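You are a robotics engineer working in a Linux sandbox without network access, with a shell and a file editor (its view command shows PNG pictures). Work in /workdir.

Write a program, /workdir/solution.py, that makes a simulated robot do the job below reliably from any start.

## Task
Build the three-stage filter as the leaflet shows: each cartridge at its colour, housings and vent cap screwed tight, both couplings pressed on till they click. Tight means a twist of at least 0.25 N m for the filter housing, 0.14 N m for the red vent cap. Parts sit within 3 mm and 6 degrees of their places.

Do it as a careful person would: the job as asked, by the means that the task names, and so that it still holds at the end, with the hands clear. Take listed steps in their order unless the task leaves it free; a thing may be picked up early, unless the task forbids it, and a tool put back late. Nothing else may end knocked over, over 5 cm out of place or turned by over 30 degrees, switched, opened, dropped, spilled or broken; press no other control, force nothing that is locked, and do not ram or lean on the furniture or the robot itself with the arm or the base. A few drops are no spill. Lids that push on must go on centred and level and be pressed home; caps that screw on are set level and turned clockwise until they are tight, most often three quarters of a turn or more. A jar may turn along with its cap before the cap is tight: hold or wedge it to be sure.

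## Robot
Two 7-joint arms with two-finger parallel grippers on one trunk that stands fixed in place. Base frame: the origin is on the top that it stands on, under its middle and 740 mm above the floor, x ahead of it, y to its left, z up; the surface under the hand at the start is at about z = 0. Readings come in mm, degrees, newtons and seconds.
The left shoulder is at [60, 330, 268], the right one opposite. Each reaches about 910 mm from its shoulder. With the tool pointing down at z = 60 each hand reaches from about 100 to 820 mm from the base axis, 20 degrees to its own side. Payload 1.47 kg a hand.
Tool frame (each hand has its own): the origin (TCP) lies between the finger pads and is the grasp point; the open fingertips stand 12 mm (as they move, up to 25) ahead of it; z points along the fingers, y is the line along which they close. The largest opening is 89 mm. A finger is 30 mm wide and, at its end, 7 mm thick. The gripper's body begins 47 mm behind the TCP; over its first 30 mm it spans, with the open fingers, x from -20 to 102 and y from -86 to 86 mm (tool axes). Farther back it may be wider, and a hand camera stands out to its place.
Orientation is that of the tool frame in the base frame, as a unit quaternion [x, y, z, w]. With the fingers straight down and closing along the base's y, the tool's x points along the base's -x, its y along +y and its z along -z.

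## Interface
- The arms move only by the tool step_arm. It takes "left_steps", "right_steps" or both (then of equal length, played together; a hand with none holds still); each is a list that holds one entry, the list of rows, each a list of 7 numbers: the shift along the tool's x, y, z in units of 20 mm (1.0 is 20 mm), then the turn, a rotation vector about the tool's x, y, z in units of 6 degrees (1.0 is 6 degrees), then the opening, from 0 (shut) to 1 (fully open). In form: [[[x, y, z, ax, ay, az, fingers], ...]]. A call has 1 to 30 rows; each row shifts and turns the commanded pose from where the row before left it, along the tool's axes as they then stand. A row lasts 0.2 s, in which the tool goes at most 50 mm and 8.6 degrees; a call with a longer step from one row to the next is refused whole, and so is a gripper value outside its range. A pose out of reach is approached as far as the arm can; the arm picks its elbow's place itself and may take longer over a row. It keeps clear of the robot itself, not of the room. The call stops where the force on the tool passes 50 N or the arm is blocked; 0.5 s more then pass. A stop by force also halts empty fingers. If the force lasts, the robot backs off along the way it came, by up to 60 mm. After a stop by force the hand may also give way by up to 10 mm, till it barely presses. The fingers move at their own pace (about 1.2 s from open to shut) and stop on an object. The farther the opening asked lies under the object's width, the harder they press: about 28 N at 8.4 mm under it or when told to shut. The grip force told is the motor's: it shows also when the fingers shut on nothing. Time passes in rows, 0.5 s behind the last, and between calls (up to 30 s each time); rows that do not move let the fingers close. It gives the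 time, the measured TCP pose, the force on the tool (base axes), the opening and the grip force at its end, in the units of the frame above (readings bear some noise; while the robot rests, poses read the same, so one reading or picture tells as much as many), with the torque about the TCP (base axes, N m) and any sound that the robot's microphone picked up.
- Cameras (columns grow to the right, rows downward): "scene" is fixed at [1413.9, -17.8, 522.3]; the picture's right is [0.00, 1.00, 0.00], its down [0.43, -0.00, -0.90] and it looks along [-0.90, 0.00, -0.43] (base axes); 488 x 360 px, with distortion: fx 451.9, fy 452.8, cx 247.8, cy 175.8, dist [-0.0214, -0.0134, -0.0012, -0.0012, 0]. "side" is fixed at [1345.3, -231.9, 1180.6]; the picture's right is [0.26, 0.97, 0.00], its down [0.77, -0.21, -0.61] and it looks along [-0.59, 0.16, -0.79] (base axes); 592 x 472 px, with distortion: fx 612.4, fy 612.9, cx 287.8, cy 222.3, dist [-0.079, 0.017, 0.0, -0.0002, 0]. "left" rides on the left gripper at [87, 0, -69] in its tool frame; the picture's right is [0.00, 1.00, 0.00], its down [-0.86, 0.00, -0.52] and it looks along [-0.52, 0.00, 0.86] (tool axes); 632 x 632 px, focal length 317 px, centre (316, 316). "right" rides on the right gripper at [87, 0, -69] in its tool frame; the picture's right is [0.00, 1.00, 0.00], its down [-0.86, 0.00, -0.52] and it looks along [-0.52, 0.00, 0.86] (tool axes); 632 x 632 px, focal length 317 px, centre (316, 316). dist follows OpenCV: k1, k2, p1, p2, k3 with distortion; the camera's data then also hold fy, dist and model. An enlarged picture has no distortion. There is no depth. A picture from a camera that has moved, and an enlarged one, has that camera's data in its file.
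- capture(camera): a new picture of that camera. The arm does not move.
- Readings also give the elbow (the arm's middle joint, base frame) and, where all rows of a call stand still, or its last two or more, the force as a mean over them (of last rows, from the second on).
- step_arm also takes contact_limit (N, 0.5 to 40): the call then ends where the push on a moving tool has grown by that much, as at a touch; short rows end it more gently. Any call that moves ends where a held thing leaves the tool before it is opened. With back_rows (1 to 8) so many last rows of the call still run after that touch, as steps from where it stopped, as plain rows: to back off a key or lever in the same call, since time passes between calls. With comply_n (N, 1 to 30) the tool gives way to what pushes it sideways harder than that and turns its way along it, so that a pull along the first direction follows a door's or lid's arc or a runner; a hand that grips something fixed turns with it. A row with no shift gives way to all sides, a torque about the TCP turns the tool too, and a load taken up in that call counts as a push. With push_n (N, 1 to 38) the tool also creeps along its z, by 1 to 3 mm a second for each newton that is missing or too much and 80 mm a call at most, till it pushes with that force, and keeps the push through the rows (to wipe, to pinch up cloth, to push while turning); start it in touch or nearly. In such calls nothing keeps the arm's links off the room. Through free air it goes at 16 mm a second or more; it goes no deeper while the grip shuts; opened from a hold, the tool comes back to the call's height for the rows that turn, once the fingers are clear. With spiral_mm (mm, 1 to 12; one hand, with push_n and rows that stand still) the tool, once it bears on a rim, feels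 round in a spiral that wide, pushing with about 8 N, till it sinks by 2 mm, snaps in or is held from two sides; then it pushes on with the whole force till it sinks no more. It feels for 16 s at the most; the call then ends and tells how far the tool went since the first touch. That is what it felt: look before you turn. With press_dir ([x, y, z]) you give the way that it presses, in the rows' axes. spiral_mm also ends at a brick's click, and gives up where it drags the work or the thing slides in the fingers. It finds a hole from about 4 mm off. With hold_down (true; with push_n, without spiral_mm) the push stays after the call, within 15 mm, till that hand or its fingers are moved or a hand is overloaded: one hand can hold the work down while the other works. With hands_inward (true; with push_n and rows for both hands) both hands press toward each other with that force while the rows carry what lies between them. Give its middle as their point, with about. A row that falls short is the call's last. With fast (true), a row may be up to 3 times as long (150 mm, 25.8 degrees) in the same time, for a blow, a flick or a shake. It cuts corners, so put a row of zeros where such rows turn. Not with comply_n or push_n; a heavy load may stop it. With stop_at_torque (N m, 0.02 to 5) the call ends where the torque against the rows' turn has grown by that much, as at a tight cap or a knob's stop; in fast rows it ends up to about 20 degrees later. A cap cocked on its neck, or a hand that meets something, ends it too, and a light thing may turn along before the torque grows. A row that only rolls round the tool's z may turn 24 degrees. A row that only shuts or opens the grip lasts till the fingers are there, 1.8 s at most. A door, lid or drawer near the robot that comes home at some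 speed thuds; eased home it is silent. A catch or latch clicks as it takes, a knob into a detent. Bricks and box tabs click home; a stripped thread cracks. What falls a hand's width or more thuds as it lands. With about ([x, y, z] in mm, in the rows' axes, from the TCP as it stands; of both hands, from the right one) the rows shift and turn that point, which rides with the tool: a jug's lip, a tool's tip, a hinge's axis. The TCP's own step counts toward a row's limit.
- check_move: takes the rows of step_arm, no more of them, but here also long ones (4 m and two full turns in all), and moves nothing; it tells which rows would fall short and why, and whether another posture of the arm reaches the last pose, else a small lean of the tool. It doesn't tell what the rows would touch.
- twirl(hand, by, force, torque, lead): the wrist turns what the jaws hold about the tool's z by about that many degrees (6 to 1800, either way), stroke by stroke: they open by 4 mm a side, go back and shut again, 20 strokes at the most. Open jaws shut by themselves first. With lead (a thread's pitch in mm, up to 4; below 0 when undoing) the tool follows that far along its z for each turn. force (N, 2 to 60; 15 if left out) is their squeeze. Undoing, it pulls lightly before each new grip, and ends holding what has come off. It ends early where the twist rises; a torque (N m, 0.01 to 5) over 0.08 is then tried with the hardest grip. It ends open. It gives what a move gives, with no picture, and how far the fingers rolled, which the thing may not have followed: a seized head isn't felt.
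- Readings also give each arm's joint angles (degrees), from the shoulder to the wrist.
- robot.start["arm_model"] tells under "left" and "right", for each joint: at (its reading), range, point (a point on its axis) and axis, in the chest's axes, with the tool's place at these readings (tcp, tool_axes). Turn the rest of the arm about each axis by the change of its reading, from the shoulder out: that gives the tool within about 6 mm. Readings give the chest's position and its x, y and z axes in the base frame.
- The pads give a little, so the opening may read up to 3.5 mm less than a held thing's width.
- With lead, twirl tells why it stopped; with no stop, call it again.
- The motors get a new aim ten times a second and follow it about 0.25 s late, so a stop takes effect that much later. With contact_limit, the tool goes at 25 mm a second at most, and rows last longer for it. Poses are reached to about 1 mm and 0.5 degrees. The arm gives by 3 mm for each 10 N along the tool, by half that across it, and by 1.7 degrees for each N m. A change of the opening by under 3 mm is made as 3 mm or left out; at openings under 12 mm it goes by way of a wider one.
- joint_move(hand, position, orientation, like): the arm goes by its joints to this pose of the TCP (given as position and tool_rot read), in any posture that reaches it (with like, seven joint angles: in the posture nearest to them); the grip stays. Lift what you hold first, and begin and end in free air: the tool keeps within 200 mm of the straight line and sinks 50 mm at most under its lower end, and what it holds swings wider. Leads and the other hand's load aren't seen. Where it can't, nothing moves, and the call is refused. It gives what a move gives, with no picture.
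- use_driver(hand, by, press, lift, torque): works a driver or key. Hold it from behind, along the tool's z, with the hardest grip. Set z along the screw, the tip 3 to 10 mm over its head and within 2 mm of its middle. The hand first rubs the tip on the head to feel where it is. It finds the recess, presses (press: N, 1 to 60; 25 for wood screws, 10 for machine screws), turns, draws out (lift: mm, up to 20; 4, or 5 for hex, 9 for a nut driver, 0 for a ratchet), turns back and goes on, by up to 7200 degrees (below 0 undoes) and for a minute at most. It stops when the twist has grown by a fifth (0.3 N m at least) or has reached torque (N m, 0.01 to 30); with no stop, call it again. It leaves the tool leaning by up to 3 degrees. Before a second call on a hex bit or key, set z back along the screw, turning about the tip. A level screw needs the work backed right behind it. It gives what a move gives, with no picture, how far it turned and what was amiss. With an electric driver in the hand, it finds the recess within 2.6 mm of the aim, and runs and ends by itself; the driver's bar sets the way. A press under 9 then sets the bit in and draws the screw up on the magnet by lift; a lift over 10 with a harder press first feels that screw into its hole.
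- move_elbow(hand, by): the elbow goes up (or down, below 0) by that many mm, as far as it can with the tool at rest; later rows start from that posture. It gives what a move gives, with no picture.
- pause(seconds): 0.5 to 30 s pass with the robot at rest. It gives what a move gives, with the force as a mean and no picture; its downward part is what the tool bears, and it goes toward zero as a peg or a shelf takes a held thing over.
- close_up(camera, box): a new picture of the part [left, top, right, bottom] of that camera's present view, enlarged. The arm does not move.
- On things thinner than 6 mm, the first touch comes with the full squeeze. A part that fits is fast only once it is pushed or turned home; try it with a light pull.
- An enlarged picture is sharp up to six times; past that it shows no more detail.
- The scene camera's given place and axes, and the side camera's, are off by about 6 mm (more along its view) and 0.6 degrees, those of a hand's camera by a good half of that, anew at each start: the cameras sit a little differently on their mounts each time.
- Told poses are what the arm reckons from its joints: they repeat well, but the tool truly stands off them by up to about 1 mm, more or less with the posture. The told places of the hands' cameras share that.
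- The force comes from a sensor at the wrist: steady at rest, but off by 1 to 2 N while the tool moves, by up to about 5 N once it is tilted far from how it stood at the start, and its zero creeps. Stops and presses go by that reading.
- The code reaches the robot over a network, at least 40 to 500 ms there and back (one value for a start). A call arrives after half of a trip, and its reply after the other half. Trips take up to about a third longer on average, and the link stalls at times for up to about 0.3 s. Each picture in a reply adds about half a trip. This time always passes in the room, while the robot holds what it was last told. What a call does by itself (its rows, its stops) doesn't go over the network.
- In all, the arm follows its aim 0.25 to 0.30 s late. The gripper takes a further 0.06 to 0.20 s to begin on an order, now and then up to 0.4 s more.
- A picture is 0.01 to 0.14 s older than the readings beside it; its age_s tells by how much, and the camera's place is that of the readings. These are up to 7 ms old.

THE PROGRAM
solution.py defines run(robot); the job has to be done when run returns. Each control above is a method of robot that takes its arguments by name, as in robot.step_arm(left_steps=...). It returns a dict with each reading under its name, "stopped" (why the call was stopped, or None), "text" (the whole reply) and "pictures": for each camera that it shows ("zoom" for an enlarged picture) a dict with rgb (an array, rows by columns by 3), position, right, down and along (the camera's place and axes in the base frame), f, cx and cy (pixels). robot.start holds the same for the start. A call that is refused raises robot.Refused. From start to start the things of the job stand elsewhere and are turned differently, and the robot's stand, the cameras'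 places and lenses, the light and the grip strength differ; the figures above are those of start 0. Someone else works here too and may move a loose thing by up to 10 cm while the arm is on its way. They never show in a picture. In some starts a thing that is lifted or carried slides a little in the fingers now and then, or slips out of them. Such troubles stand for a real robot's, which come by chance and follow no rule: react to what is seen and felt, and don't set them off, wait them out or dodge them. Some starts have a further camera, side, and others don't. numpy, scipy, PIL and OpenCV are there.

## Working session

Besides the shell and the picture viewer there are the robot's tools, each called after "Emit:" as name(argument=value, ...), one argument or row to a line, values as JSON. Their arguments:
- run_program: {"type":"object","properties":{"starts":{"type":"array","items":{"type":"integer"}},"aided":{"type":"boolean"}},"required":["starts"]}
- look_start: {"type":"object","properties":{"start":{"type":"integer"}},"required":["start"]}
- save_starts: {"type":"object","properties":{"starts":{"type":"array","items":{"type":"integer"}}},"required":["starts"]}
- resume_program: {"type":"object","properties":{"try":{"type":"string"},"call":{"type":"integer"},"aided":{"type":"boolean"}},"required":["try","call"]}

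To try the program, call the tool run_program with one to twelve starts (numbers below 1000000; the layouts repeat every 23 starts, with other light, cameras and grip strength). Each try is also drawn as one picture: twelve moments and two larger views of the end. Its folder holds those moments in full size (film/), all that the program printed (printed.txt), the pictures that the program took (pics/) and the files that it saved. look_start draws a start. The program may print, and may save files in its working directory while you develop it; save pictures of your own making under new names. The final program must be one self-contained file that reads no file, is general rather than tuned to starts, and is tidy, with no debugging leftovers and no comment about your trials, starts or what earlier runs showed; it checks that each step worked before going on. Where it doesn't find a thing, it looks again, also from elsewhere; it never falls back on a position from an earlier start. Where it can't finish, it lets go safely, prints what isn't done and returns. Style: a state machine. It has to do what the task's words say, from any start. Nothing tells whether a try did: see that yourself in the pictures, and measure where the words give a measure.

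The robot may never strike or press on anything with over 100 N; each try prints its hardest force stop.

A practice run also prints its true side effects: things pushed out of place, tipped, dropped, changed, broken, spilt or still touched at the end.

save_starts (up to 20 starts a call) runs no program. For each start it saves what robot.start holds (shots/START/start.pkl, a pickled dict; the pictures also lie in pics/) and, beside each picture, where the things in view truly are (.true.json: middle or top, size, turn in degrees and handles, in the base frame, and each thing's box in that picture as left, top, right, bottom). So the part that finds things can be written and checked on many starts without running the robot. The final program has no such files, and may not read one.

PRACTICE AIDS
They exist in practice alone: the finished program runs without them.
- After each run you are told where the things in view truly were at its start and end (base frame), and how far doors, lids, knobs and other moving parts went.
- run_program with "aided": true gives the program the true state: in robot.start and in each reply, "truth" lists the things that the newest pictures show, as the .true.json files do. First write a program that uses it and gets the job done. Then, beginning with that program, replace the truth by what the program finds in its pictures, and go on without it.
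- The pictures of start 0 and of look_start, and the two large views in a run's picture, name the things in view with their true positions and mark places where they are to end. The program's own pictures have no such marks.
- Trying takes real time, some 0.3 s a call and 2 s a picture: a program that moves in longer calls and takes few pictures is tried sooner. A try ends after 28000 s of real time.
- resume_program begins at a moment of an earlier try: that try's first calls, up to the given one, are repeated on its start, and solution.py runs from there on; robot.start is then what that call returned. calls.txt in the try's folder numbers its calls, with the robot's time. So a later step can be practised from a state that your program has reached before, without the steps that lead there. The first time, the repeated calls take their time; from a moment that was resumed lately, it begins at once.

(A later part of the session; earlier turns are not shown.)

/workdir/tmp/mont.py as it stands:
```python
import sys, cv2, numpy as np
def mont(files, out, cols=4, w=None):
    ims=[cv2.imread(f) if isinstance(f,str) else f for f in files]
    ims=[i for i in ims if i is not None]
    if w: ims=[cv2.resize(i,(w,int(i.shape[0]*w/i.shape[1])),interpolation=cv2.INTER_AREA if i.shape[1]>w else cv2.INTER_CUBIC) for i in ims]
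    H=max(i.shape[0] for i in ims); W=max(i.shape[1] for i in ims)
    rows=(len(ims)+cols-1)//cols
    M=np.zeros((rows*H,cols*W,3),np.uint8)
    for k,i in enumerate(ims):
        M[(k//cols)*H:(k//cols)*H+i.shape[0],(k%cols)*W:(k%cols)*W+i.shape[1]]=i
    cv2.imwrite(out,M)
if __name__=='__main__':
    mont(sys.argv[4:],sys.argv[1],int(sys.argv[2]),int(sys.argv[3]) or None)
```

Emit:
run_program(
  starts=[72,77,80,84,88,94],
  aided=true,
)

```text
start 72: the program ran to its end; ended at 1350 s after 585 calls; force stops 0; side effects: none; picture: runs/059_start72/film.png
truly, at the start (base frame, mm): red seal ring middle [455.0, -114.0, 21.0], turned -4.0 degrees; white sediment cartridge middle [213.0, -120.0, 42.0], turned 8.0 degrees; red seal ring middle [540.0, -119.0, 21.0], turned -4.0 degrees; black carbon cartridge middle [343.0, -222.0, 42.0], turned -57.0 degrees; red seal ring middle [624.0, -124.0, 21.0], turned -4.0 degrees; orange ceramic cartridge middle [179.0, -246.0, 42.0], turned -153.0 degrees; filter housing middle [888.0, 122.0, 29.0], turned 88.0 degrees; filter housing middle [855.0, -180.0, 29.0], turned 21.0 degrees; filter housing middle [813.0, -45.0, 29.0], turned -111.0 degrees; blue hose coupling middle [280.0, -83.0, 13.0], turned -75.0 degrees; green hose coupling middle [120.0, -59.0, 13.0], turned -12.0 degrees; red vent cap middle [700.0, -214.0, 10.0], turned -36.0 degrees; filter leaflet middle [539.0, 170.0, 133.0], turned 7.0 degrees; seal board middle [540.0, -119.0, 11.0], turned -4.0 degrees
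truly, at the end (base frame, mm): red seal ring middle [411.0, -10.0, 37.0], turned -43.0 degrees; white sediment cartridge middle [409.0, -10.0, 93.0], turned 5.0 degrees; red seal ring middle [501.0, -10.0, 37.0], turned -48.0 degrees; black carbon cartridge middle [499.0, -10.0, 93.0], turned -59.0 degrees; red seal ring middle [590.0, -10.0, 37.0], turned -94.0 degrees; orange ceramic cartridge middle [589.0, -10.0, 93.0], turned 132.0 degrees; filter housing middle [888.0, 122.0, 29.0], turned 88.0 degrees; filter housing middle [500.0, -10.0, 96.0], turned -72.0 degrees; filter housing middle [410.0, -10.0, 96.0], turned -93.0 degrees; blue hose coupling middle [280.0, -83.0, 13.0], turned -75.0 degrees; green hose coupling middle [120.0, -59.0, 13.0], turned -12.0 degrees; red vent cap middle [657.0, 10.0, 56.0], turned 60.0 degrees
roll_closer: no arm can reach the housing
roll_closer: no arm can reach the housing
roll_closer: no arm can reach the housing
roll_closer: no arm can reach the housing
roll_closer: no arm can reach the housing
not done: the housing at (90.0, 0.0) on the manifold
not done: the blue coupling at (-200.0, -12.0) on the manifold
not done: the green coupling at (200.0, -12.0) on the manifold

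start 77: the program ran to its end; ended at 1875 s after 879 calls; force stops 0; side effects: none; picture: runs/059_start77/film.png
truly, at the start (base frame, mm): red seal ring middle [84.0, -197.0, 21.0], turned -41.0 degrees; white sediment cartridge middle [44.0, 132.0, 42.0], turned -12.0 degrees; red seal ring middle [148.0, -254.0, 21.0], turned -41.0 degrees; black carbon cartridge middle [84.0, -45.0, 42.0], turned 65.0 degrees; red seal ring middle [212.0, -310.0, 21.0], turned -41.0 degrees; orange ceramic cartridge middle [-39.0, -78.0, 42.0], turned -85.0 degrees; filter housing middle [604.0, -293.0, 29.0], turned 72.0 degrees; filter housing middle [548.0, -419.0, 29.0], turned -62.0 degrees; filter housing middle [431.0, -496.0, 29.0], turned -119.0 degrees; blue hose coupling middle [114.0, 46.0, 13.0], turned -129.0 degrees; green hose coupling middle [130.0, 162.0, 13.0], turned -20.0 degrees; red vent cap middle [354.0, -323.0, 10.0], turned -78.0 degrees; filter leaflet middle [449.0, -4.0, 133.0], turned -55.0 degrees
truly, at the end (base frame, mm): red seal ring middle [375.0, -247.0, 37.0], turned -112.0 degrees; white sediment cartridge middle [247.0, -120.0, 93.0], turned -55.0 degrees; red seal ring middle [311.0, -184.0, 37.0], turned -112.0 degrees; black carbon cartridge middle [311.0, -183.0, 93.0], turned 156.0 degrees; red seal ring middle [248.0, -120.0, 37.0], turned -128.0 degrees; orange ceramic cartridge middle [375.0, -247.0, 93.0], turned -54.0 degrees; filter housing middle [248.0, -120.0, 96.0], turned 100.0 degrees; filter housing middle [375.0, -247.0, 96.0], turned -28.0 degrees; filter housing middle [311.0, -184.0, 96.0], turned -72.0 degrees; blue hose coupling middle [161.0, -51.0, 63.0], turned 90.0 degrees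; green hose coupling middle [444.0, -334.0, 63.0], turned 0.0 degrees; red vent cap middle [436.0, -281.0, 56.0], turned -88.0 degrees
fetch_ring: the fingers didn't get the seal ring
fetch: joint_move was refused: it found no way there; nothing moved
fetch: joint_move was refused: it found no way there; nothing moved

start 80: the program ran to its end; ended at 2277 s after 1067 calls; force stops 0; side effects: none; picture: runs/059_start80/film.png
truly, at the start (base frame, mm): red seal ring middle [366.0, -100.0, 21.0], turned -15.0 degrees; white sediment cartridge middle [77.0, -168.0, 42.0], turned 14.0 degrees; red seal ring middle [448.0, -123.0, 21.0], turned -15.0 degrees; black carbon cartridge middle [226.0, -52.0, 42.0], turned 143.0 degrees; red seal ring middle [530.0, -146.0, 21.0], turned -15.0 degrees; orange ceramic cartridge middle [187.0, 126.0, 42.0], turned 125.0 degrees; filter housing middle [880.0, -25.0, 29.0], turned 114.0 degrees; filter housing middle [798.0, -168.0, 29.0], turned 122.0 degrees; filter housing middle [756.0, -29.0, 29.0], turned -16.0 degrees; blue hose coupling middle [180.0, 36.0, 13.0], turned -136.0 degrees; green hose coupling middle [148.0, -19.0, 24.0], turned 8.0 degrees; red vent cap middle [624.0, -145.0, 10.0], turned 34.0 degrees; filter leaflet middle [416.0, 319.0, 133.0], turned 5.0 degrees; seal board middle [448.0, -123.0, 11.0], turned -15.0 degrees
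truly, at the end (base frame, mm): red seal ring middle [540.0, 40.0, 37.0], turned -104.0 degrees; white sediment cartridge middle [360.0, 40.0, 93.0], turned -17.0 degrees; red seal ring middle [361.0, 40.0, 37.0], turned -113.0 degrees; black carbon cartridge middle [450.0, 40.0, 93.0], turned 141.0 degrees; red seal ring middle [450.0, 40.0, 37.0], turned -106.0 degrees; orange ceramic cartridge middle [540.0, 40.0, 93.0], turned 153.0 degrees; filter housing middle [540.0, 40.0, 96.0], turned -119.0 degrees; filter housing middle [360.0, 40.0, 96.0], turned -160.0 degrees; filter housing middle [450.0, 40.0, 96.0], turned -116.0 degrees; blue hose coupling middle [250.0, 28.0, 63.0], turned 176.0 degrees; green hose coupling middle [650.0, 28.0, 63.0], turned -15.0 degrees; red vent cap middle [607.0, 60.0, 56.0], turned -41.0 degrees
fetch: what the left hand held has slipped out
inspect: joint_move was refused: it found no way there; nothing moved
check: the blue coupling isn't on its seat
fetch: the fingers didn't get the blue coupling

start 84: the program ran to its end; ended at 718 s after 380 calls; force stops 0; side effects: none; picture: runs/059_start84/film.png
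truly, at the start (base frame, mm): red seal ring middle [234.0, 364.0, 21.0], turned -129.0 degrees; white sediment cartridge middle [509.0, 470.0, 42.0], turned 140.0 degrees; red seal ring middle [180.0, 298.0, 21.0], turned -129.0 degrees; black carbon cartridge middle [318.0, 468.0, 42.0], turned -7.0 degrees; red seal ring middle [127.0, 232.0, 21.0], turned -129.0 degrees; orange ceramic cartridge middle [408.0, 376.0, 42.0], turned -155.0 degrees; filter housing middle [153.0, -94.0, 57.0], turned -132.0 degrees; filter housing middle [-92.0, 146.0, 29.0], turned -119.0 degrees; filter housing middle [65.0, 95.0, 29.0], turned -30.0 degrees; blue hose coupling middle [442.0, 433.0, 13.0], turned 55.0 degrees; green hose coupling middle [574.0, 433.0, 24.0], turned -101.0 degrees; red vent cap middle [130.0, 130.0, 10.0], turned -23.0 degrees; filter leaflet middle [430.0, 28.0, 133.0], turned -144.0 degrees; seal board middle [180.0, 298.0, 11.0], turned -129.0 degrees
truly, at the end (base frame, mm): red seal ring middle [276.0, 149.0, 37.0], turned 134.0 degrees; white sediment cartridge middle [509.0, 470.0, 42.0], turned 140.0 degrees; red seal ring middle [340.0, 212.0, 37.0], turned 14.0 degrees; black carbon cartridge middle [318.0, 468.0, 42.0], turned -7.0 degrees; red seal ring middle [129.0, 235.0, 21.0], turned -100.0 degrees; orange ceramic cartridge middle [408.0, 376.0, 42.0], turned -155.0 degrees; filter housing middle [153.0, -94.0, 57.0], turned -132.0 degrees; filter housing middle [-92.0, 146.0, 29.0], turned -119.0 degrees; filter housing middle [65.0, 95.0, 29.0], turned -30.0 degrees; blue hose coupling middle [442.0, 433.0, 13.0], turned 55.0 degrees; green hose coupling middle [574.0, 433.0, 24.0], turned -101.0 degrees; red vent cap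 middle [179.0, 23.0, 56.0], turned 67.0 degrees
tip_ring: the right hand would fall short: row 3, 4 (row 3: the arm would meet the robot's body; short by 34.0 mm and 0.0 degrees; another posture of the arm reaches the last pose)
check: the seal ring isn't on its seat
tip_ring: the right hand would fall short: row 3, 4 (row 3: the arm would meet the robot's body; short by 21.0 mm and 0.0 degrees; another posture of the arm reaches the last pose)
fetch_ring: the fingers didn't get the seal ring
tip_ring: no arm can tip a ring up
tip_ring: no arm can tip a ring up
tip_ring: no arm can tip a ring up
not done: the seal ring at (90.0, 0.0) on the manifold
not done: the white cartridge at (-90.0, 0.0) on the manifold
not done: the black cartridge at (0.0, 0.0) on the manifold
not done: the orange cartridge at (90.0, 0.0) on the manifold
not done: the housing at (-90.0, 0.0) on the manifold
not done: the housing at (0.0, 0.0) on the manifold
not done: the housing at (90.0, 0.0) on the manifold
not done: the blue coupling at (-200.0, -12.0) on the manifold
not done: the green coupling at (200.0, -12.0) on the manifold

start 88: the program ran to its end; ended at 1688 s after 788 calls; force stops 0; side effects: none; picture: runs/059_start88/film.png
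truly, at the start (base frame, mm): red seal ring middle [245.0, -189.0, 21.0], turned -44.0 degrees; white sediment cartridge middle [106.0, 162.0, 42.0], turned 151.0 degrees; red seal ring middle [306.0, -248.0, 21.0], turned -44.0 degrees; black carbon cartridge middle [101.0, -187.0, 42.0], turned -87.0 degrees; red seal ring middle [368.0, -306.0, 21.0], turned -44.0 degrees; orange ceramic cartridge middle [141.0, -17.0, 42.0], turned 119.0 degrees; filter housing middle [672.0, -436.0, 29.0], turned 89.0 degrees; filter housing middle [550.0, -524.0, 29.0], turned -110.0 degrees; filter housing middle [406.0, -494.0, 29.0], turned -107.0 degrees; blue hose coupling middle [158.0, 104.0, 13.0], turned 102.0 degrees; green hose coupling middle [243.0, 56.0, 13.0], turned 143.0 degrees; red vent cap middle [359.0, -422.0, 10.0], turned 120.0 degrees; filter leaflet middle [565.0, 31.0, 133.0], turned -46.0 degrees; seal board middle [306.0, -248.0, 11.0], turned -44.0 degrees
truly, at the end (base frame, mm): red seal ring middle [282.0, -84.0, 37.0], turned -133.0 degrees; white sediment cartridge middle [282.0, -85.0, 93.0], turned 43.0 degrees; red seal ring middle [411.0, -212.0, 37.0], turned -136.0 degrees; black carbon cartridge middle [347.0, -148.0, 93.0], turned -116.0 degrees; red seal ring middle [347.0, -148.0, 37.0], turned -138.0 degrees; orange ceramic cartridge middle [410.0, -212.0, 93.0], turned 75.0 degrees; filter housing middle [410.0, -212.0, 96.0], turned -60.0 degrees; filter housing middle [283.0, -85.0, 96.0], turned 132.0 degrees; filter housing middle [347.0, -148.0, 96.0], turned 29.0 degrees; blue hose coupling middle [197.0, -16.0, 63.0], turned 91.0 degrees; green hose coupling middle [479.0, -298.0, 63.0], turned -73.0 degrees;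 red vent cap middle [472.0, -245.0, 56.0], turned 93.0 degrees

start 94: the program ran to its end; ended at 1683 s after 837 calls; force stops 0; side effects: none; picture: runs/059_start94/film.png
truly, at the start (base frame, mm): red seal ring middle [598.0, 151.0, 21.0], turned -161.0 degrees; white sediment cartridge middle [877.0, 76.0, 42.0], turned 177.0 degrees; red seal ring middle [518.0, 123.0, 21.0], turned -161.0 degrees; black carbon cartridge middle [668.0, 257.0, 42.0], turned -148.0 degrees; red seal ring middle [437.0, 96.0, 21.0], turned -161.0 degrees; orange ceramic cartridge middle [748.0, 137.0, 42.0], turned 112.0 degrees; filter housing middle [208.0, -166.0, 29.0], turned -85.0 degrees; filter housing middle [164.0, -14.0, 29.0], turned -47.0 degrees; filter housing middle [278.0, 122.0, 29.0], turned 172.0 degrees; blue hose coupling middle [798.0, 202.0, 13.0], turned -100.0 degrees; green hose coupling middle [741.0, -96.0, 24.0], turned -178.0 degrees; red vent cap middle [389.0, 278.0, 10.0], turned -46.0 degrees; filter leaflet middle [495.0, -148.0, 133.0], turned 175.0 degrees; seal board middle [518.0, 123.0, 11.0], turned -161.0 degrees
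truly, at the end (base frame, mm): red seal ring middle [410.0, 10.0, 37.0], turned -160.0 degrees; white sediment cartridge middle [590.0, 11.0, 93.0], turned 147.0 degrees; red seal ring middle [589.0, 10.0, 37.0], turned 108.0 degrees; black carbon cartridge middle [500.0, 11.0, 93.0], turned -146.0 degrees; red seal ring middle [500.0, 10.0, 37.0], turned -157.0 degrees; orange ceramic cartridge middle [411.0, 10.0, 93.0], turned -145.0 degrees; filter housing middle [500.0, 10.0, 96.0], turned -154.0 degrees; filter housing middle [410.0, 10.0, 96.0], turned 134.0 degrees; filter housing middle [590.0, 10.0, 96.0], turned -178.0 degrees; blue hose coupling middle [700.0, 22.0, 63.0], turned 90.0 degrees; green hose coupling middle [300.0, 22.0, 64.0], turned 136.0 degrees; red vent cap middle [343.0, -10.0, 56.0], turned 170.0 degrees
fetch: the left hand was stopped: stopped in row 17 (left hand): the force on the tool changed by as much as was asked; the commanded pose now lies on the row's line, as far along as the tool got
```

```bash
cd /workdir; python3 tmp/dg.py 059 | grep -v -E "joints off|set_on_seat F(9|1[0-5])$|set_on_seat (blue|green) c.* sc 0"; sed -n '/^pull_board/,$p' runs/059_start84/log.txt | grep -v -E "^    #" | cut -c1-190 | head -70
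```

```text
059_start72 t=1350 cpu=82 wall=1129 veR15 whL0 blL0 orL0 hoR45 hoR135* hoR45 {'survey': 1, 'screw_tight': 3, 'roll_closer': 5}  END
     003_set_on_seat vent ca slide 0.47>0.63 [-0.   0.   3.7] 0.0
     028_check white c sc 0.29
     @532 roll_closer: no arm can reach the housing
059_start77 t=1875 cpu=97 wall=1598 veR0 whR0 whR0 whR0 blL30 orR15 hoR75 hoR45 hoR45 grR50 blR110* blR70 {'survey': 1, 'press_ring': 1, 'screw_tight': 4, 'press_coupling': 2, 'refused': 13}  END
     005_pull_board seal bo err [  0.8   0.2 -11. ]
     @199 fetch_ring: the fingers didn't get the seal ring
     @366 fetch: joint_move was refused: it found no way there; nothing moved
     046_fetch housing err [ 1.3  2.5 -0.5]
059_start80 t=2277 cpu=149 wall=1896 veR15 whL0 blL0 orL0 hoR75 hoR90 hoR90 blL70 blL50 blL50 grL0 blR70 {'survey': 3, 'press_ring': 1, 'screw_tight': 4, 'press_coupling': 3, 'roll_closer': 2, 'refused': 9}  END
     003_set_on_seat vent ca slide 0.18>0.64 [-0.   0.   7.9] 0.0
     @647 fetch: what the left hand held has slipped out
     @698 inspect: joint_move was refused: it found no way there; nothing moved
     056_set_on_seat blue co err [-5.1 -6.4 -0.5]
     057_check blue co sc 0.07 err [-33.6 -42.1  16.5] tilt 0.0 vs 90
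     058_check blue co sc 0.17 err [-33.6 -42.1  16.5] tilt 0.0 vs 90
     @782 check: the blue coupling isn't on its seat
     @839 fetch: the fingers didn't get the blue coupling
059_start84 t=718 cpu=61 wall=638 veR0 {'survey': 2, 'screw_tight': 1, 'refused': 4}  END
     005_pull_board seal bo err [ -1.1  -1.  -11. ]
     @134 tip_ring: the right hand would fall short: row 3, 4 (row 3: the arm would mee
     010_check seal ri sc 0.00 err [24.7 47.3 -8.8]
     011_check seal ri sc -0.02 err [24.7 47.3 -8.8]
     @179 check: the seal ring isn't on its seat
     @338 fetch_ring: the fingers didn't get the seal ring
     @367 tip_ring: no arm can tip a ring up
059_start88 t=1688 cpu=77 wall=1484 veR0 whR0 blL0 orL0 hoR60 hoR60 hoR45 blR70 grL90* grR50 {'survey': 1, 'screw_tight': 4, 'press_coupling': 2}  END
     042_set_on_seat housing slide 0.43>0.59 [-0.   0.   1.9] 0.0
     #510 set_on_seat F16
059_start94 t=1683 cpu=89 wall=1419 veL0 whL45 blL0 orL15 hoR45 hoL60 hoL75 hoL60 blL90* blL50 grL35 {'survey': 1, 'screw_tight': 4, 'press_coupling': 2, 'refused': 1}  END
     @462 fetch: the left hand was stopped: stopped in row 17 (left hand): the force
pull_board call 117 t=264 cpu=31 wall=286 green coupling
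  REFUSED joint_move left [ 47.9  -0.7 -37.7  70.8 104.5  39.9  77.1] [596.1 139.5 855.1] L [45.9, 11.6, -29.6, 30.5, 79.9, 83.1, 77.0] R [48.2, -3.8, 8.3, 129.2, 22.7, 70.7, 46.0] it found 
  005_pull_board seal board ok=True sc=0.71 at [178.9 297.    0. ] tilt 0.0 moved [-1.4  0.5  0. ] 0.0 err [ -1.1  -1.  -11. ] ttilt 0
choose call 134 t=292 cpu=31 wall=308 
tip_ring call 134 t=292 cpu=31 wall=308 seal ring
SETBACK the right hand would fall short: row 3, 4 (row 3: the arm would meet the robot's body; short by 34.0 mm and 0.0 degrees; another posture of the arm reaches the last pose)
tip_ring call 141 t=302 cpu=32 wall=315 seal ring
  006_tip_ring seal ring ok=True sc=0.87 at [180.5 296.1  21.3] tilt 0.0 moved [-0.3 -0.1  0. ] 0.0 err [-0.5  0.1  0.3] ttilt 0
fetch_ring call 154 t=323 cpu=32 wall=333 seal ring
  007_fetch_ring seal ring ok=True sc=0.87 at [184.4 285.3  21.1] tilt 17.3 moved [-0.  -0.6 -0.2] 1.5 err [-0.6  0.3  2.1] ttilt 18
set_ring call 166 t=344 cpu=32 wall=349 seal ring
  008_set_ring seal ring ok=True sc=0.75 at [182.7 284.2 116.4] tilt 12.8 moved [-2.  -1.3  0.8] 4.5 err [-0.3  0.2  1.4] ttilt 13
  009_set_ring seal ring ok=True sc=0.76 at [337.3 212.6 153.5] tilt 11.7 moved [-1.6 -0.2  0.6] 3.2 err [-0.7 -0.4  0.5] ttilt 12
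check call 179 t=367 cpu=33 wall=372 seal ring
  010_check seal ring ok=False sc=0.00 at [338.7 212.3  37.2] tilt 0.0 moved [0. 0. 0.] 0.0 err [24.7 47.3 -8.8] ttilt 161
  011_check seal ring ok=False sc=-0.02 at [338.7 212.3  37.2] tilt 0.0 moved [0. 0. 0.] 0.0 err [24.7 47.3 -8.8] ttilt 161
SETBACK the seal ring isn't on its seat
recover call 191 t=385 cpu=34 wall=384 seal ring
choose call 193 t=391 cpu=34 wall=388 
survey call 193 t=391 cpu=34 wall=388 seal ring
  manifold [275.1 148.7   0. ] -134.99 [[0.04, 2.09, 7.41, 0.1, -0.02, 0.16, -0.4, -0.52, 0.19], [-0.86, -1.2, 0.91, -0.0, 0.21, -0.2, 0.41, 0.52, -0.35]] missing []
look_further call 218 t=418 cpu=51 wall=426 seal ring
choose call 218 t=418 cpu=51 wall=426 
inspect call 218 t=418 cpu=51 wall=426 seal ring
  012_inspect seal ring ok=True sc=0.87 at [312.9 165.1  47.8] tilt 19.2 moved [-0. -0.  0.] 0.8 err [-1.1  0.1  1.8] ttilt 161
choose call 227 t=452 cpu=53 wall=446 
fetch_ring call 227 t=452 cpu=53 wall=446 seal ring
  013_fetch_ring seal ring ok=True sc=0.86 at [313.5 165.   47.6] tilt 19.6 moved [ 0.6 -0.1 -0.1] 1.4 err [-0.5  0.   1.6] ttilt 161
set_ring call 239 t=476 cpu=53 wall=462 seal ring
  014_set_ring seal ring ok=True sc=0.78 at [308.3 170.5 145.2] tilt 21.3 moved [-4.5  5.4  2.4] 2.5 err [ 1.3 -0.5  3.2] ttilt 160
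  015_set_ring seal ring ok=True sc=0.82 at [338.3 213.2 149.3] tilt 3.7 moved [-0.3  1.3 -1.8] 1.2 err [0.3 0.2 2.3] ttilt 176
check call 252 t=497 cpu=53 wall=483 seal ring
  016_check seal ring ok=True sc=0.75 at [339.  212.5  38.2] tilt 0.4 moved [0.2 0.2 1. ] 0.4 err [-1.   0.5  1.2] ttilt 180
choose call 257 t=504 cpu=54 wall=487 
tip_ring call 257 t=504 cpu=54 wall=487 seal ring
  017_tip_ring seal ring ok=True sc=0.87 at [234.5 360.9  21.3] tilt 0.0 moved [-0.   0.6  0. ] 0.0 err [-0.5 -0.1  0.3] ttilt 0
fetch_ring call 274 t=534 cpu=55 wall=509 seal ring
  REFUSED joint_move left [ 56.4 -27.7 -14.7  94.3  51.   41.7  -3.7] [367.7   9.9 790.3] L [58.4, -24.9, 0.7, 64.9, 0.8, 90.1, -0.5] R [19.4, -25.6, 0.1, 65.8, 0.6, 89.5, -0.1] it found no 
  018_fetch_ring seal ring ok=True sc=0.87 at [226.  352.   21.2] tilt 17.5 moved [-1.6 -0.4 -0.1] 0.5 err [-1.   1.   2.2] ttilt 17
set_ring call 291 t=566 cpu=55 wall=529 seal ring
  019_set_ring seal ring ok=True sc=0.78 at [225.5 351.1 117.2] tilt 12.7 moved [-0.7 -0.4  1. ] 5.2 err [-0.5  0.1  0.2] ttilt 13
  REFUSED joint_move left [ 48.  -26.  -25.8 135.5  79.2   5.6  42.1] [561.8 187.9 405.3] L [54.4, -39.5, -41.8, 138.3, 138.8, -51.4, 1.8] R [19.4, -25.1, 0.4, 65.1, 0.3, 90.1, -0.1] it foun
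  REFUSED joint_move left [ 48.  -26.  -25.8 135.5  79.2   5.6  42.1] [561.8 187.9 405.3] L [50.2, -32.6, -33.2, 137.1, 109.3, -22.3, 21.9] R [19.4, -25.1, 0.4, 65.1, 0.3, 90.1, -0.1] it fou
  020_set_ring seal ring ok=True sc=0.81 at [274.2 148.6 154.1] tilt 8.0 moved [-0.7  0.9  1.4] 1.7 err [-0.8  0.6  1.1] ttilt 8
check call 309 t=596 cpu=56 wall=559 seal ring
  021_check seal ring ok=True sc=0.75 at [274.8 149.3  38.2] tilt 0.6 moved [-0.3  0.7  1. ] 0.6 err [-1.2  0.3  1.2] ttilt 0
choose call 314 t=602 cpu=56 wall=564 
tip_ring call 314 t=602 cpu=56 wall=564 seal ring
SETBACK the right hand would fall short: row 3, 4 (row 3: the arm would meet the robot's body; short by 21.0 mm and 0.0 degrees; another posture of the arm reaches the last pose)
tip_ring call 322 t=617 cpu=57 wall=573 seal ring
  022_tip_ring seal ring ok=True sc=0.87 at [127.2 229.4  21.3] tilt 0.0 moved [0.1 0.9 0. ] 0.0 err [-0.8  0.4  0.3] ttilt 0
fetch_ring call 338 t=646 cpu=58 wall=593 seal ring
  023_fetch_ring seal ring ok=True sc=0.87 at [137.4 225.8  21.1] tilt 16.4 moved [-0.7 -1.8 -0.2] 2.2 err [-0.6 -0.2  2.1] ttilt 18
SETBACK the fingers didn't get the seal ring
recover call 353 t=673 cpu=60 wall=610 seal ring
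choose call 355 t=679 cpu=60 wall=613 
inspect call 355 t=679 cpu=60 wall=613 seal ring
  024_inspect seal ring ok=True sc=0.90 at [128.6 235.8  22.9] tilt 0.4 moved [-0. -0.  0.] 0.0 err [-0.4  0.8  1.9] ttilt 0
choose call 367 t=701 cpu=61 wall=628 
tip_ring call 367 t=701 cpu=61 wall=628 seal ring
SETBACK no arm can tip a ring up
recover call 367 t=701 cpu=61 wall=628 seal ring
choose call 369 t=707 cpu=61 wall=632 
tip_ring call 369 t=707 cpu=61 wall=632 seal ring
SETBACK no arm can tip a ring up
recover call 369 t=707 cpu=61 wall=632 seal ring
choose call 371 t=710 cpu=61 wall=633 
tip_ring call 371 t=710 cpu=61 wall=633 seal ring
SETBACK no arm can tip a ring up
recover call 371 t=710 cpu=61 wall=633 seal ring
```

```bash
cd /workdir && sed -n '/^set_ring call 166/,/^check call 179/p;/^fetch_ring call 338/,/^recover/p' runs/059_start84/log.txt | cut -c1-150; echo; sed -n '/^fetch_ring call 199/,/^recover/p' runs/059_start77/log.txt | cut -c1-150; R=runs/059_start84; python3 tmp/mont.py tmp/m.png 3 500 $R/d_009* $R/d_012* $R/d_022* $R/d_023* $R/d_024* $(grep -A9 "^fetch_ring call 199" runs/059_start77/log.txt | grep -o -E "0[0-9]+_fetch_ring" | sed 's/^/runs\/059_start77\/d_/;s/$/.jpg/')
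```

```text
set_ring call 166 t=344 cpu=32 wall=349 seal ring
  008_set_ring seal ring ok=True sc=0.75 at [182.7 284.2 116.4] tilt 12.8 moved [-2.  -1.3  0.8] 4.5 err [-0.3  0.2  1.4] ttilt 13
    #169 joint_move right [ 74.  30.  -2.  88. -22.  62.  31.] [313. 230. 170.]
  009_set_ring seal ring ok=True sc=0.76 at [337.3 212.6 153.5] tilt 11.7 moved [-1.6 -0.2  0.6] 3.2 err [-0.7 -0.4  0.5] ttilt 12
    #173 step_arm right [314.  229.5 114.7] F [-0.3  0.   0.3] o 11.2  
    #174 step_arm right [314.1 229.8 100.6] F [-0.3 -0.3 -0.1] o 11.2  
    #175 step_arm right [313.9 229.8 102.6] F [-0.5 -0.1 -0.2] o 11.2  
    #176 step_arm right [313.9 230.1  79.3] F [-0.3 -0.1 -0.4] o 11.2  
    #177 step_arm right [313.6 230.5  75. ] F [-0.4 -0.1  0.4] o 11.2 stopped in row 9 (right hand): the force on the tool changed by as much as was a
    #178 step_arm right [312.8 229.9  74.6] F [-2.6  0.3 -0.6] o 15.6  
    #179 step_arm right [313.4 229.9 169.7] F [-0.7  0.  -0.1] o 16.0  
check call 179 t=367 cpu=33 wall=372 seal ring
fetch_ring call 338 t=646 cpu=58 wall=593 seal ring
    #339 joint_move left [100. -25.   0.  65.   0.  90.   0.] [  4.  12. 768.]
    #340 joint_move right [  22.   33.   55.  103.  -19.   58. -132.] [231. 198. 148.]
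    #341 joint_move right [ 29.  22.  45.  91. -13.  80. -88.] [262. 163. 251.]
    #342 joint_move right [ 48.  21.  28.  96.  -8.  66. -10.] [233. 201. 204.]
    #343 joint_move right [ 66.  20.  10. 102.  -4.  53.  68.] [212. 230. 177.]
    #344 joint_move right [ 81.  19.   2. 107.  -1.  55. 123.] [124. 210. 146.]
    #345 step_arm right [123.8 209.9 145.5] F [-0.2  0.1 -0.3] o 24.1  
  023_fetch_ring seal ring ok=True sc=0.87 at [137.4 225.8  21.1] tilt 16.4 moved [-0.7 -1.8 -0.2] 2.2 err [-0.6 -0.2  2.1] ttilt 18
    #349 step_arm right [122.5 208.1 145.3] F [-0.3  0.2  0.1] o 24.1  
    #350 step_arm right [122.5 207.4  65.4] F [-0.1 -0.1  0. ] o 24.1  
    #351 step_arm right [122.5 207.5  51. ] F [-0.1 -0.3 -0.1] o 24.1  
    #352 step_arm right [122.4 207.5  48.1] F [-0.7  0.2 -0.4] o 24.1 stopped in row 13 (right hand): the force on the tool changed by as much as was 
    #353 step_arm right [122.3 207.6  49.1] F [-0.3 -0.2 -0.4] o 0.0  
SETBACK the fingers didn't get the seal ring
recover call 353 t=673 cpu=60 wall=610 seal ring

fetch_ring call 199 t=437 cpu=37 wall=431 seal ring
    #200 joint_move right [ 80. -25.   0.  65.   0.  90.   0.] [116. -12. 768.]
    #201 joint_move left [ 79.  22.   0. 102.  -0.  56. 128.] [ 163. -224.  146.]
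    #202 step_arm left [ 163.2 -223.5  146.1] F [-0.4  0.1  0.5] o 23.7  
  012_fetch_ring seal ring ok=True sc=0.87 at [ 180.1 -238.    21.1] tilt 17.6 moved [ 0.3  0.2 -0.2] 0.4 err [0.1 1.  2.1] ttilt 17
    #206 step_arm left [ 164.5 -222.7  146. ] F [-0.5  0.1  0.9] o 23.7  
    #207 step_arm left [ 164.6 -222.3   64.3] F [-0.2 -0.1  0.6] o 23.7  
    #208 step_arm left [ 164.1 -222.3   50.4] F [-0.2  0.1  0.6] o 23.7  
    #209 step_arm left [ 164.5 -222.3   49.9] F [-0.4  0.3  0.6] o 23.7 stopped in row 4 (left hand): the force on the tool changed by as much as was 
    #210 step_arm left [ 164.2 -222.7   50.9] F [-0.7 -0.3  3.6] o 0.0  
SETBACK the fingers didn't get the seal ring
recover call 210 t=453 cpu=38 wall=442 seal ring
```

View /workdir/tmp/m.png

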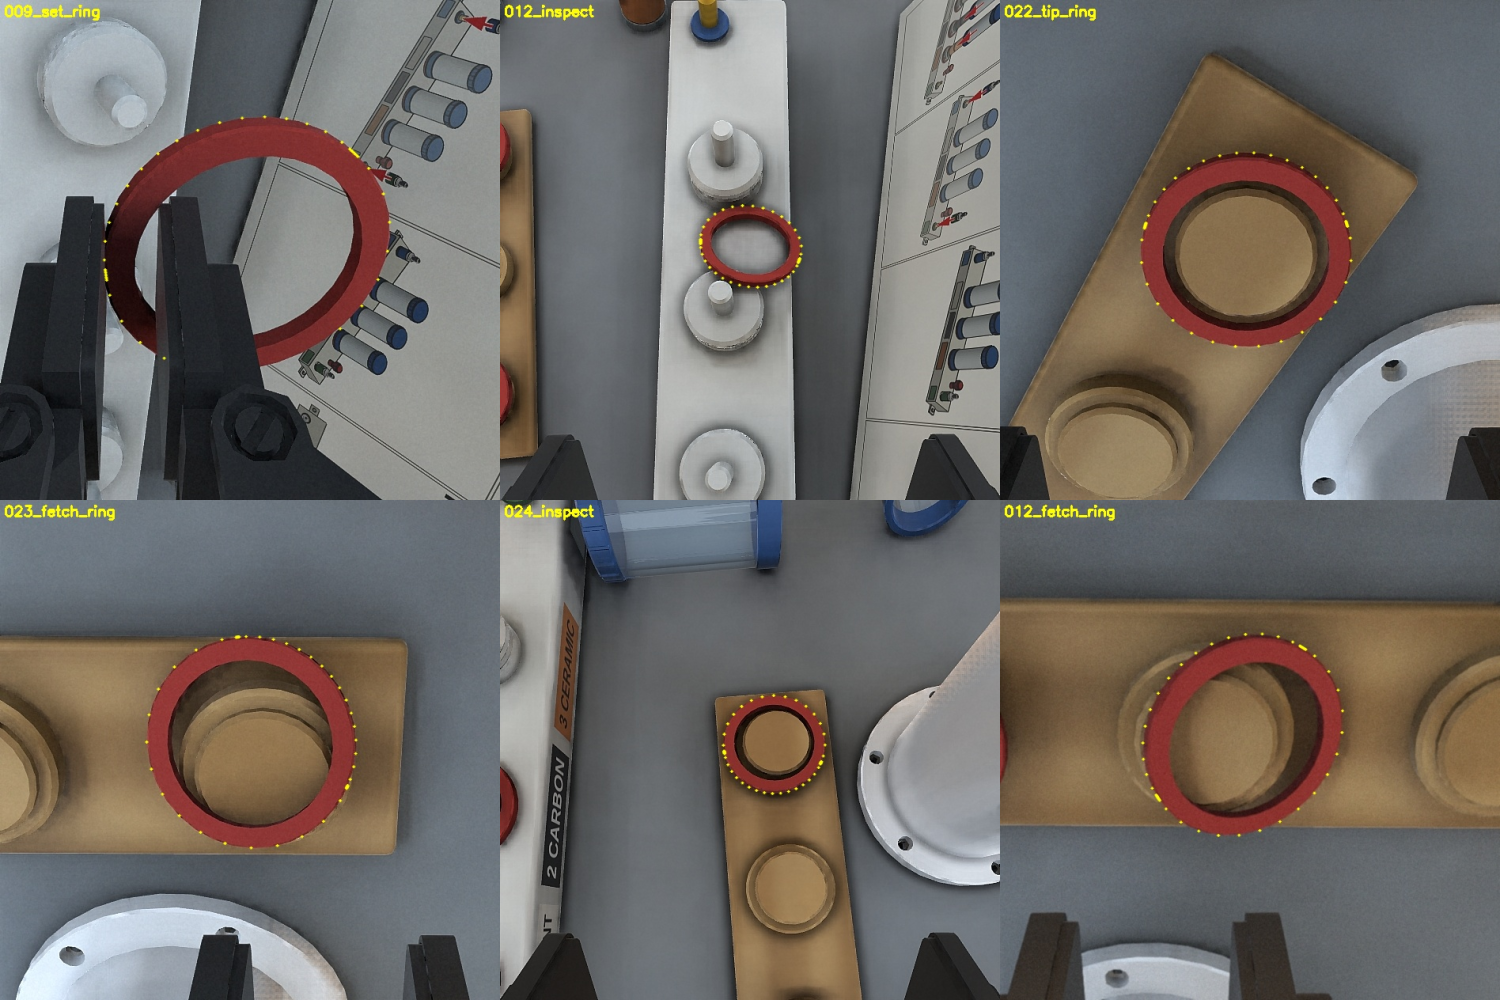

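```bash
cd /workdir && for s in 84 77; do sed -n '/^pull_board call/,/^choose/p' runs/059_start$s/log.txt | cut -c1-190; done; grep -h -A22 "^pull_board call" runs/05[0-8]*/log.txt | grep -E "step_arm|pull_board call" | cut -c1-130 | head -30; cd tmp; cat l3.py
```

```text
pull_board call 117 t=264 cpu=31 wall=286 green coupling
    #118 joint_move left [ 71.  -6. -15.  47.  42.  87.  38.] [152. -70. 827.]
    #119 joint_move left [ 46.  13. -31.  29.  81.  84.  78.] [328. -59. 884.]
  REFUSED joint_move left [ 47.9  -0.7 -37.7  70.8 104.5  39.9  77.1] [596.1 139.5 855.1] L [45.9, 11.6, -29.6, 30.5, 79.9, 83.1, 77.0] R [48.2, -3.8, 8.3, 129.2, 22.7, 70.7, 46.0] it found 
    #120 joint_move left [ 47.   5. -34.  51.  92.  62.  77.] [458.  15. 916.] OFF [-4.3 -0.6  5.6  0.6 -1.2 -0.7 -0.3]
    #121 joint_move left [ 48.  -1. -38.  71. 105.  40.  77.] [596. 140. 855.] OFF [-9.4 -0.   8.9  0.1 -0.   0.7  0.2]
    #122 joint_move left [ 50. -14. -45. 112. 128.  -4.  77.] [644. 368. 446.]
    #123 joint_move left [ 53. -27. -51. 154. 151. -48.  76.] [246. 378. 115.]
    #124 step_arm left [246.8 377.6 115.1] F [ 0.2 -0.2  0.1] o 81.9  
  005_pull_board seal board ok=True sc=0.71 at [178.9 297.    0. ] tilt 0.0 moved [-1.4  0.5  0. ] 0.0 err [ -1.1  -1.  -11. ] ttilt 0
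    #128 step_arm left [245.4 379.1 115.2] F [ 0.3 -0.4  0. ] o 81.9  
    #129 step_arm left [245.7 379.4  28.2] F [ 0.2 -0.2 -0.1] o 81.9  
    #130 step_arm left [245.2 379.5  20.2] F [ 0.1 -0.2  0. ] o 81.9  
    #131 step_arm left [245.3 379.5  20.3] F [ 0.1 -0.7  2.4] o 70.0  
    #132 step_arm left [246.4 377.8  20.4] F [-1.2 -0.1  3.5] o 70.0 stopped in row 3 (left hand): the force on the tool changed by as much as was asked; the commanded pose now lies on the r
    #133 step_arm left [246.8 377.8  20.5] F [ 0.1 -0.1  0. ] o 81.6  
    #134 step_arm left [246.9 378.1 115.7] F [ 0.1 -0.2 -0.2] o 81.6  
choose call 134 t=292 cpu=31 wall=308 
pull_board call 115 t=289 cpu=32 wall=310 green coupling
    #116 joint_move right [  5. -13.  -2. 122.  34.  74. -60.] [ 463. -191.  308.]
    #117 joint_move right [ 42. -19.  -1.  94.  17.  82. -30.] [339.   4. 541.]
  REFUSED joint_move right [ 80. -25.   0.  65.   0.  90.   0.] [116.  -12.4 767.5] L [95.8, -25.0, 1.4, 65.2, 2.5, 89.9, -1.3] R [41.4, -19.0, -0.3, 93.7, 17.3, 82.1, -30.6] it found no way
    #118 joint_move right [ 61. -22.  -0.  79.   9.  86. -15.] [222.  29. 659.]
  REFUSED joint_move right [ 80. -25.   0.  65.   0.  90.   0.] [116.  -12.4 767.5] L [95.8, -25.0, 1.4, 65.2, 2.5, 89.9, -1.3] R [58.3, -22.1, 1.1, 79.7, 9.8, 85.9, -16.0] it found no way t
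    #119 joint_move right [ 69. -24.   1.  72.   5.  88.  -8.] [165.  17. 714.]
  REFUSED joint_move right [ 80. -25.   0.  65.   0.  90.   0.] [116.  -12.4 767.5] L [95.8, -25.0, 1.4, 65.2, 2.5, 89.9, -1.3] R [67.8, -23.7, 1.3, 72.7, 5.4, 87.7, -8.5] it found no way th
  REFUSED joint_move right [ 73.9 -24.4   0.7  68.8   2.7  88.8  -4.2] [138.5   4.4 741.2] L [95.8, -25.0, 1.4, 65.2, 2.5, 89.9, -1.3] R [67.8, -23.7, 1.3, 72.7, 5.4, 87.7, -8.5] it found no
    #120 step_arm right [138.    5.4 740.2] F [ 0.   0.3 -0.2] o 88.8  
  REFUSED joint_move right [ 80. -25.   0.  65.   0.  90.   0.] [116.  -12.4 767.5] L [95.8, -25.0, 1.4, 65.2, 2.5, 89.9, -1.3] R [67.9, -24.6, 3.1, 69.3, 6.3, 88.7, -6.3] it found no way th
    #121 step_arm right [117.2 -11.5 765.7] F [ 2.5  0.1 -1.4] o 88.4  
    #122 joint_move left [100. -20.   3.  79.   8.  89.  11.] [-70. -44. 638.] OFF [-5.4 -0.3  3.3 -0.   2.1  0.3 -1.2]
    #123 joint_move left [104. -11.  -0.  89.   7.  80.  26.] [ -79. -127.  518.] OFF [-4.2  0.1  3.4 -0.4  1.1  0.4 -0.7]
    #124 joint_move left [ 88.  16.   0. 116.  -0.  48.  47.] [  71. -183.  115.]
    #125 step_arm left [  71.3 -182.7  115.4] F [-0.6  0.6  0.2] o 82.0  
  005_pull_board seal board ok=True sc=0.70 at [ 148.8 -253.8    0. ] tilt 0.0 moved [-0.6 -1.2  0. ] 0.0 err [  0.8   0.2 -11. ] ttilt 0
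    #129 step_arm left [  70.  -183.5  115.2] F [-0.4  0.6  0.2] o 82.0  
    #130 step_arm left [  71.2 -183.4   27.5] F [-0.5  0.   0.5] o 82.0  
    #131 step_arm left [  71.  -183.1   19.5] F [-0.2  0.3  0.4] o 82.0  
    #132 step_arm left [  71.1 -182.9   19.4] F [-0.1  0.8  0.4] o 69.9  
    #133 step_arm left [  93.4 -160.7   19.5] F [-0.5 -0.4  1. ] o 69.9  
    #134 step_arm left [  93.5 -160.7   19.5] F [-0.3 -0.4  0.6] o 81.6  
    #135 step_arm left [  92.8 -160.5  114.5] F [0.  0.1 0.5] o 81.6  
choose call 135 t=326 cpu=34 wall=343 
pull_board call 128 t=335 cpu=33 wall=359 green coupling
    #134 step_arm left [  71.2 -182.9  115.5] F [-0.2  0.3 -0.3] o 82.0  
    #138 step_arm left [  70.5 -184.   115.5] F [-0.2  0.2 -0.3] o 82.0  
    #139 step_arm left [  70.1 -184.1   28. ] F [-0.1  0.3 -0.2] o 82.0  
    #140 step_arm left [  70.1 -183.9   20.4] F [-0.2  0.  -0.2] o 82.0  
    #141 step_arm left [  70.2 -184.    20.7] F [-0.2 -0.1 -0.3] o 70.0  
    #142 step_arm left [  93.1 -161.5   20.7] F [-0.2  0.5  0.7] o 70.0  
    #143 step_arm left [  93.1 -161.4   20.7] F [-0.3  0.5 -0.4] o 81.6  
    #144 step_arm left [  92.6 -161.5  114.6] F [ 0.   0.4 -0.1] o 81.6  
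    #148 step_arm left [ 235.4 -287.6  131.6] F [ 0.   0.3 -0.2] o 65.6  
    #152 step_arm left [ 234.3 -287.6  131.7] F [-0.1  0.3 -0.2] o 65.6  
pull_board call 116 t=278 cpu=33 wall=300 green coupling
    #122 step_arm left [247.6 374.9 115.2] F [ 0.1 -0.6  0.1] o 81.9  
    #126 step_arm left [245.1 379.2 115.4] F [-0.1 -0.8 -0.1] o 81.9  
    #127 step_arm left [244.4 379.3  27.5] F [-0.5 -0.2  0.3] o 81.9  
    #128 step_arm left [244.7 379.2  19.3] F [-0.4  0.3 -0.1] o 81.9  
    #129 step_arm left [244.7 379.3  19.4] F [-0.6  0.6  0.8] o 70.1  
    #130 step_arm left [268.1 356.3  19.5] F [-0.9 -0.7  1.2] o 70.1  
    #131 step_arm left [268.2 356.4  19.5] F [ 0.1 -0.5  0.2] o 81.6  
    #132 step_arm left [267.9 356.9 114.3] F [-0.3 -0.1 -0.2] o 81.6  
from t7 import *
import sys
ims=[]
for l in map(int,sys.argv[1:]):
    j,S,P=scene(l)
    im=np.full((560,560,3),255,np.uint8); px=lambda p:(int(280-p[1]/2),int(520-p[0]/2))
    for t in S.things:
        for s in t.shape:
            h=s.half[[0,0,1]] if s.is_round else s.half
            if s.is_round: pts=np.array([[s.half[0]*np.cos(a),s.half[0]*np.sin(a),z] for a in np.linspace(0,6.3,16) for z in(-s.half[1],s.half[1])])
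            else: pts=grid([-1,1],[-1,1],[-1,1])*h
            cv2.polylines(im,[cv2.convexHull(np.int32([px(p) for p in s.pose.place(pts)]))],True,(200,0,0) if t.kind is HOUSING else (0,0,0))
        if t.kind is HOUSING: cv2.circle(im,px(t.pose.place([0,0,50])),5,(200,0,0),-1); print(l,t.pose.at,bearing(t.pose.axes[:,2]).round())
    for y in(-330,330): cv2.circle(im,px([60,y]),30,(0,0,255)); cv2.circle(im,px([60,y]),410,(0,180,255))
    cv2.putText(im,str(l),(10,20),0,.7,(0,0,0)); ims.append(im)
cv2.imwrite('m.png',np.hstack(ims))
```

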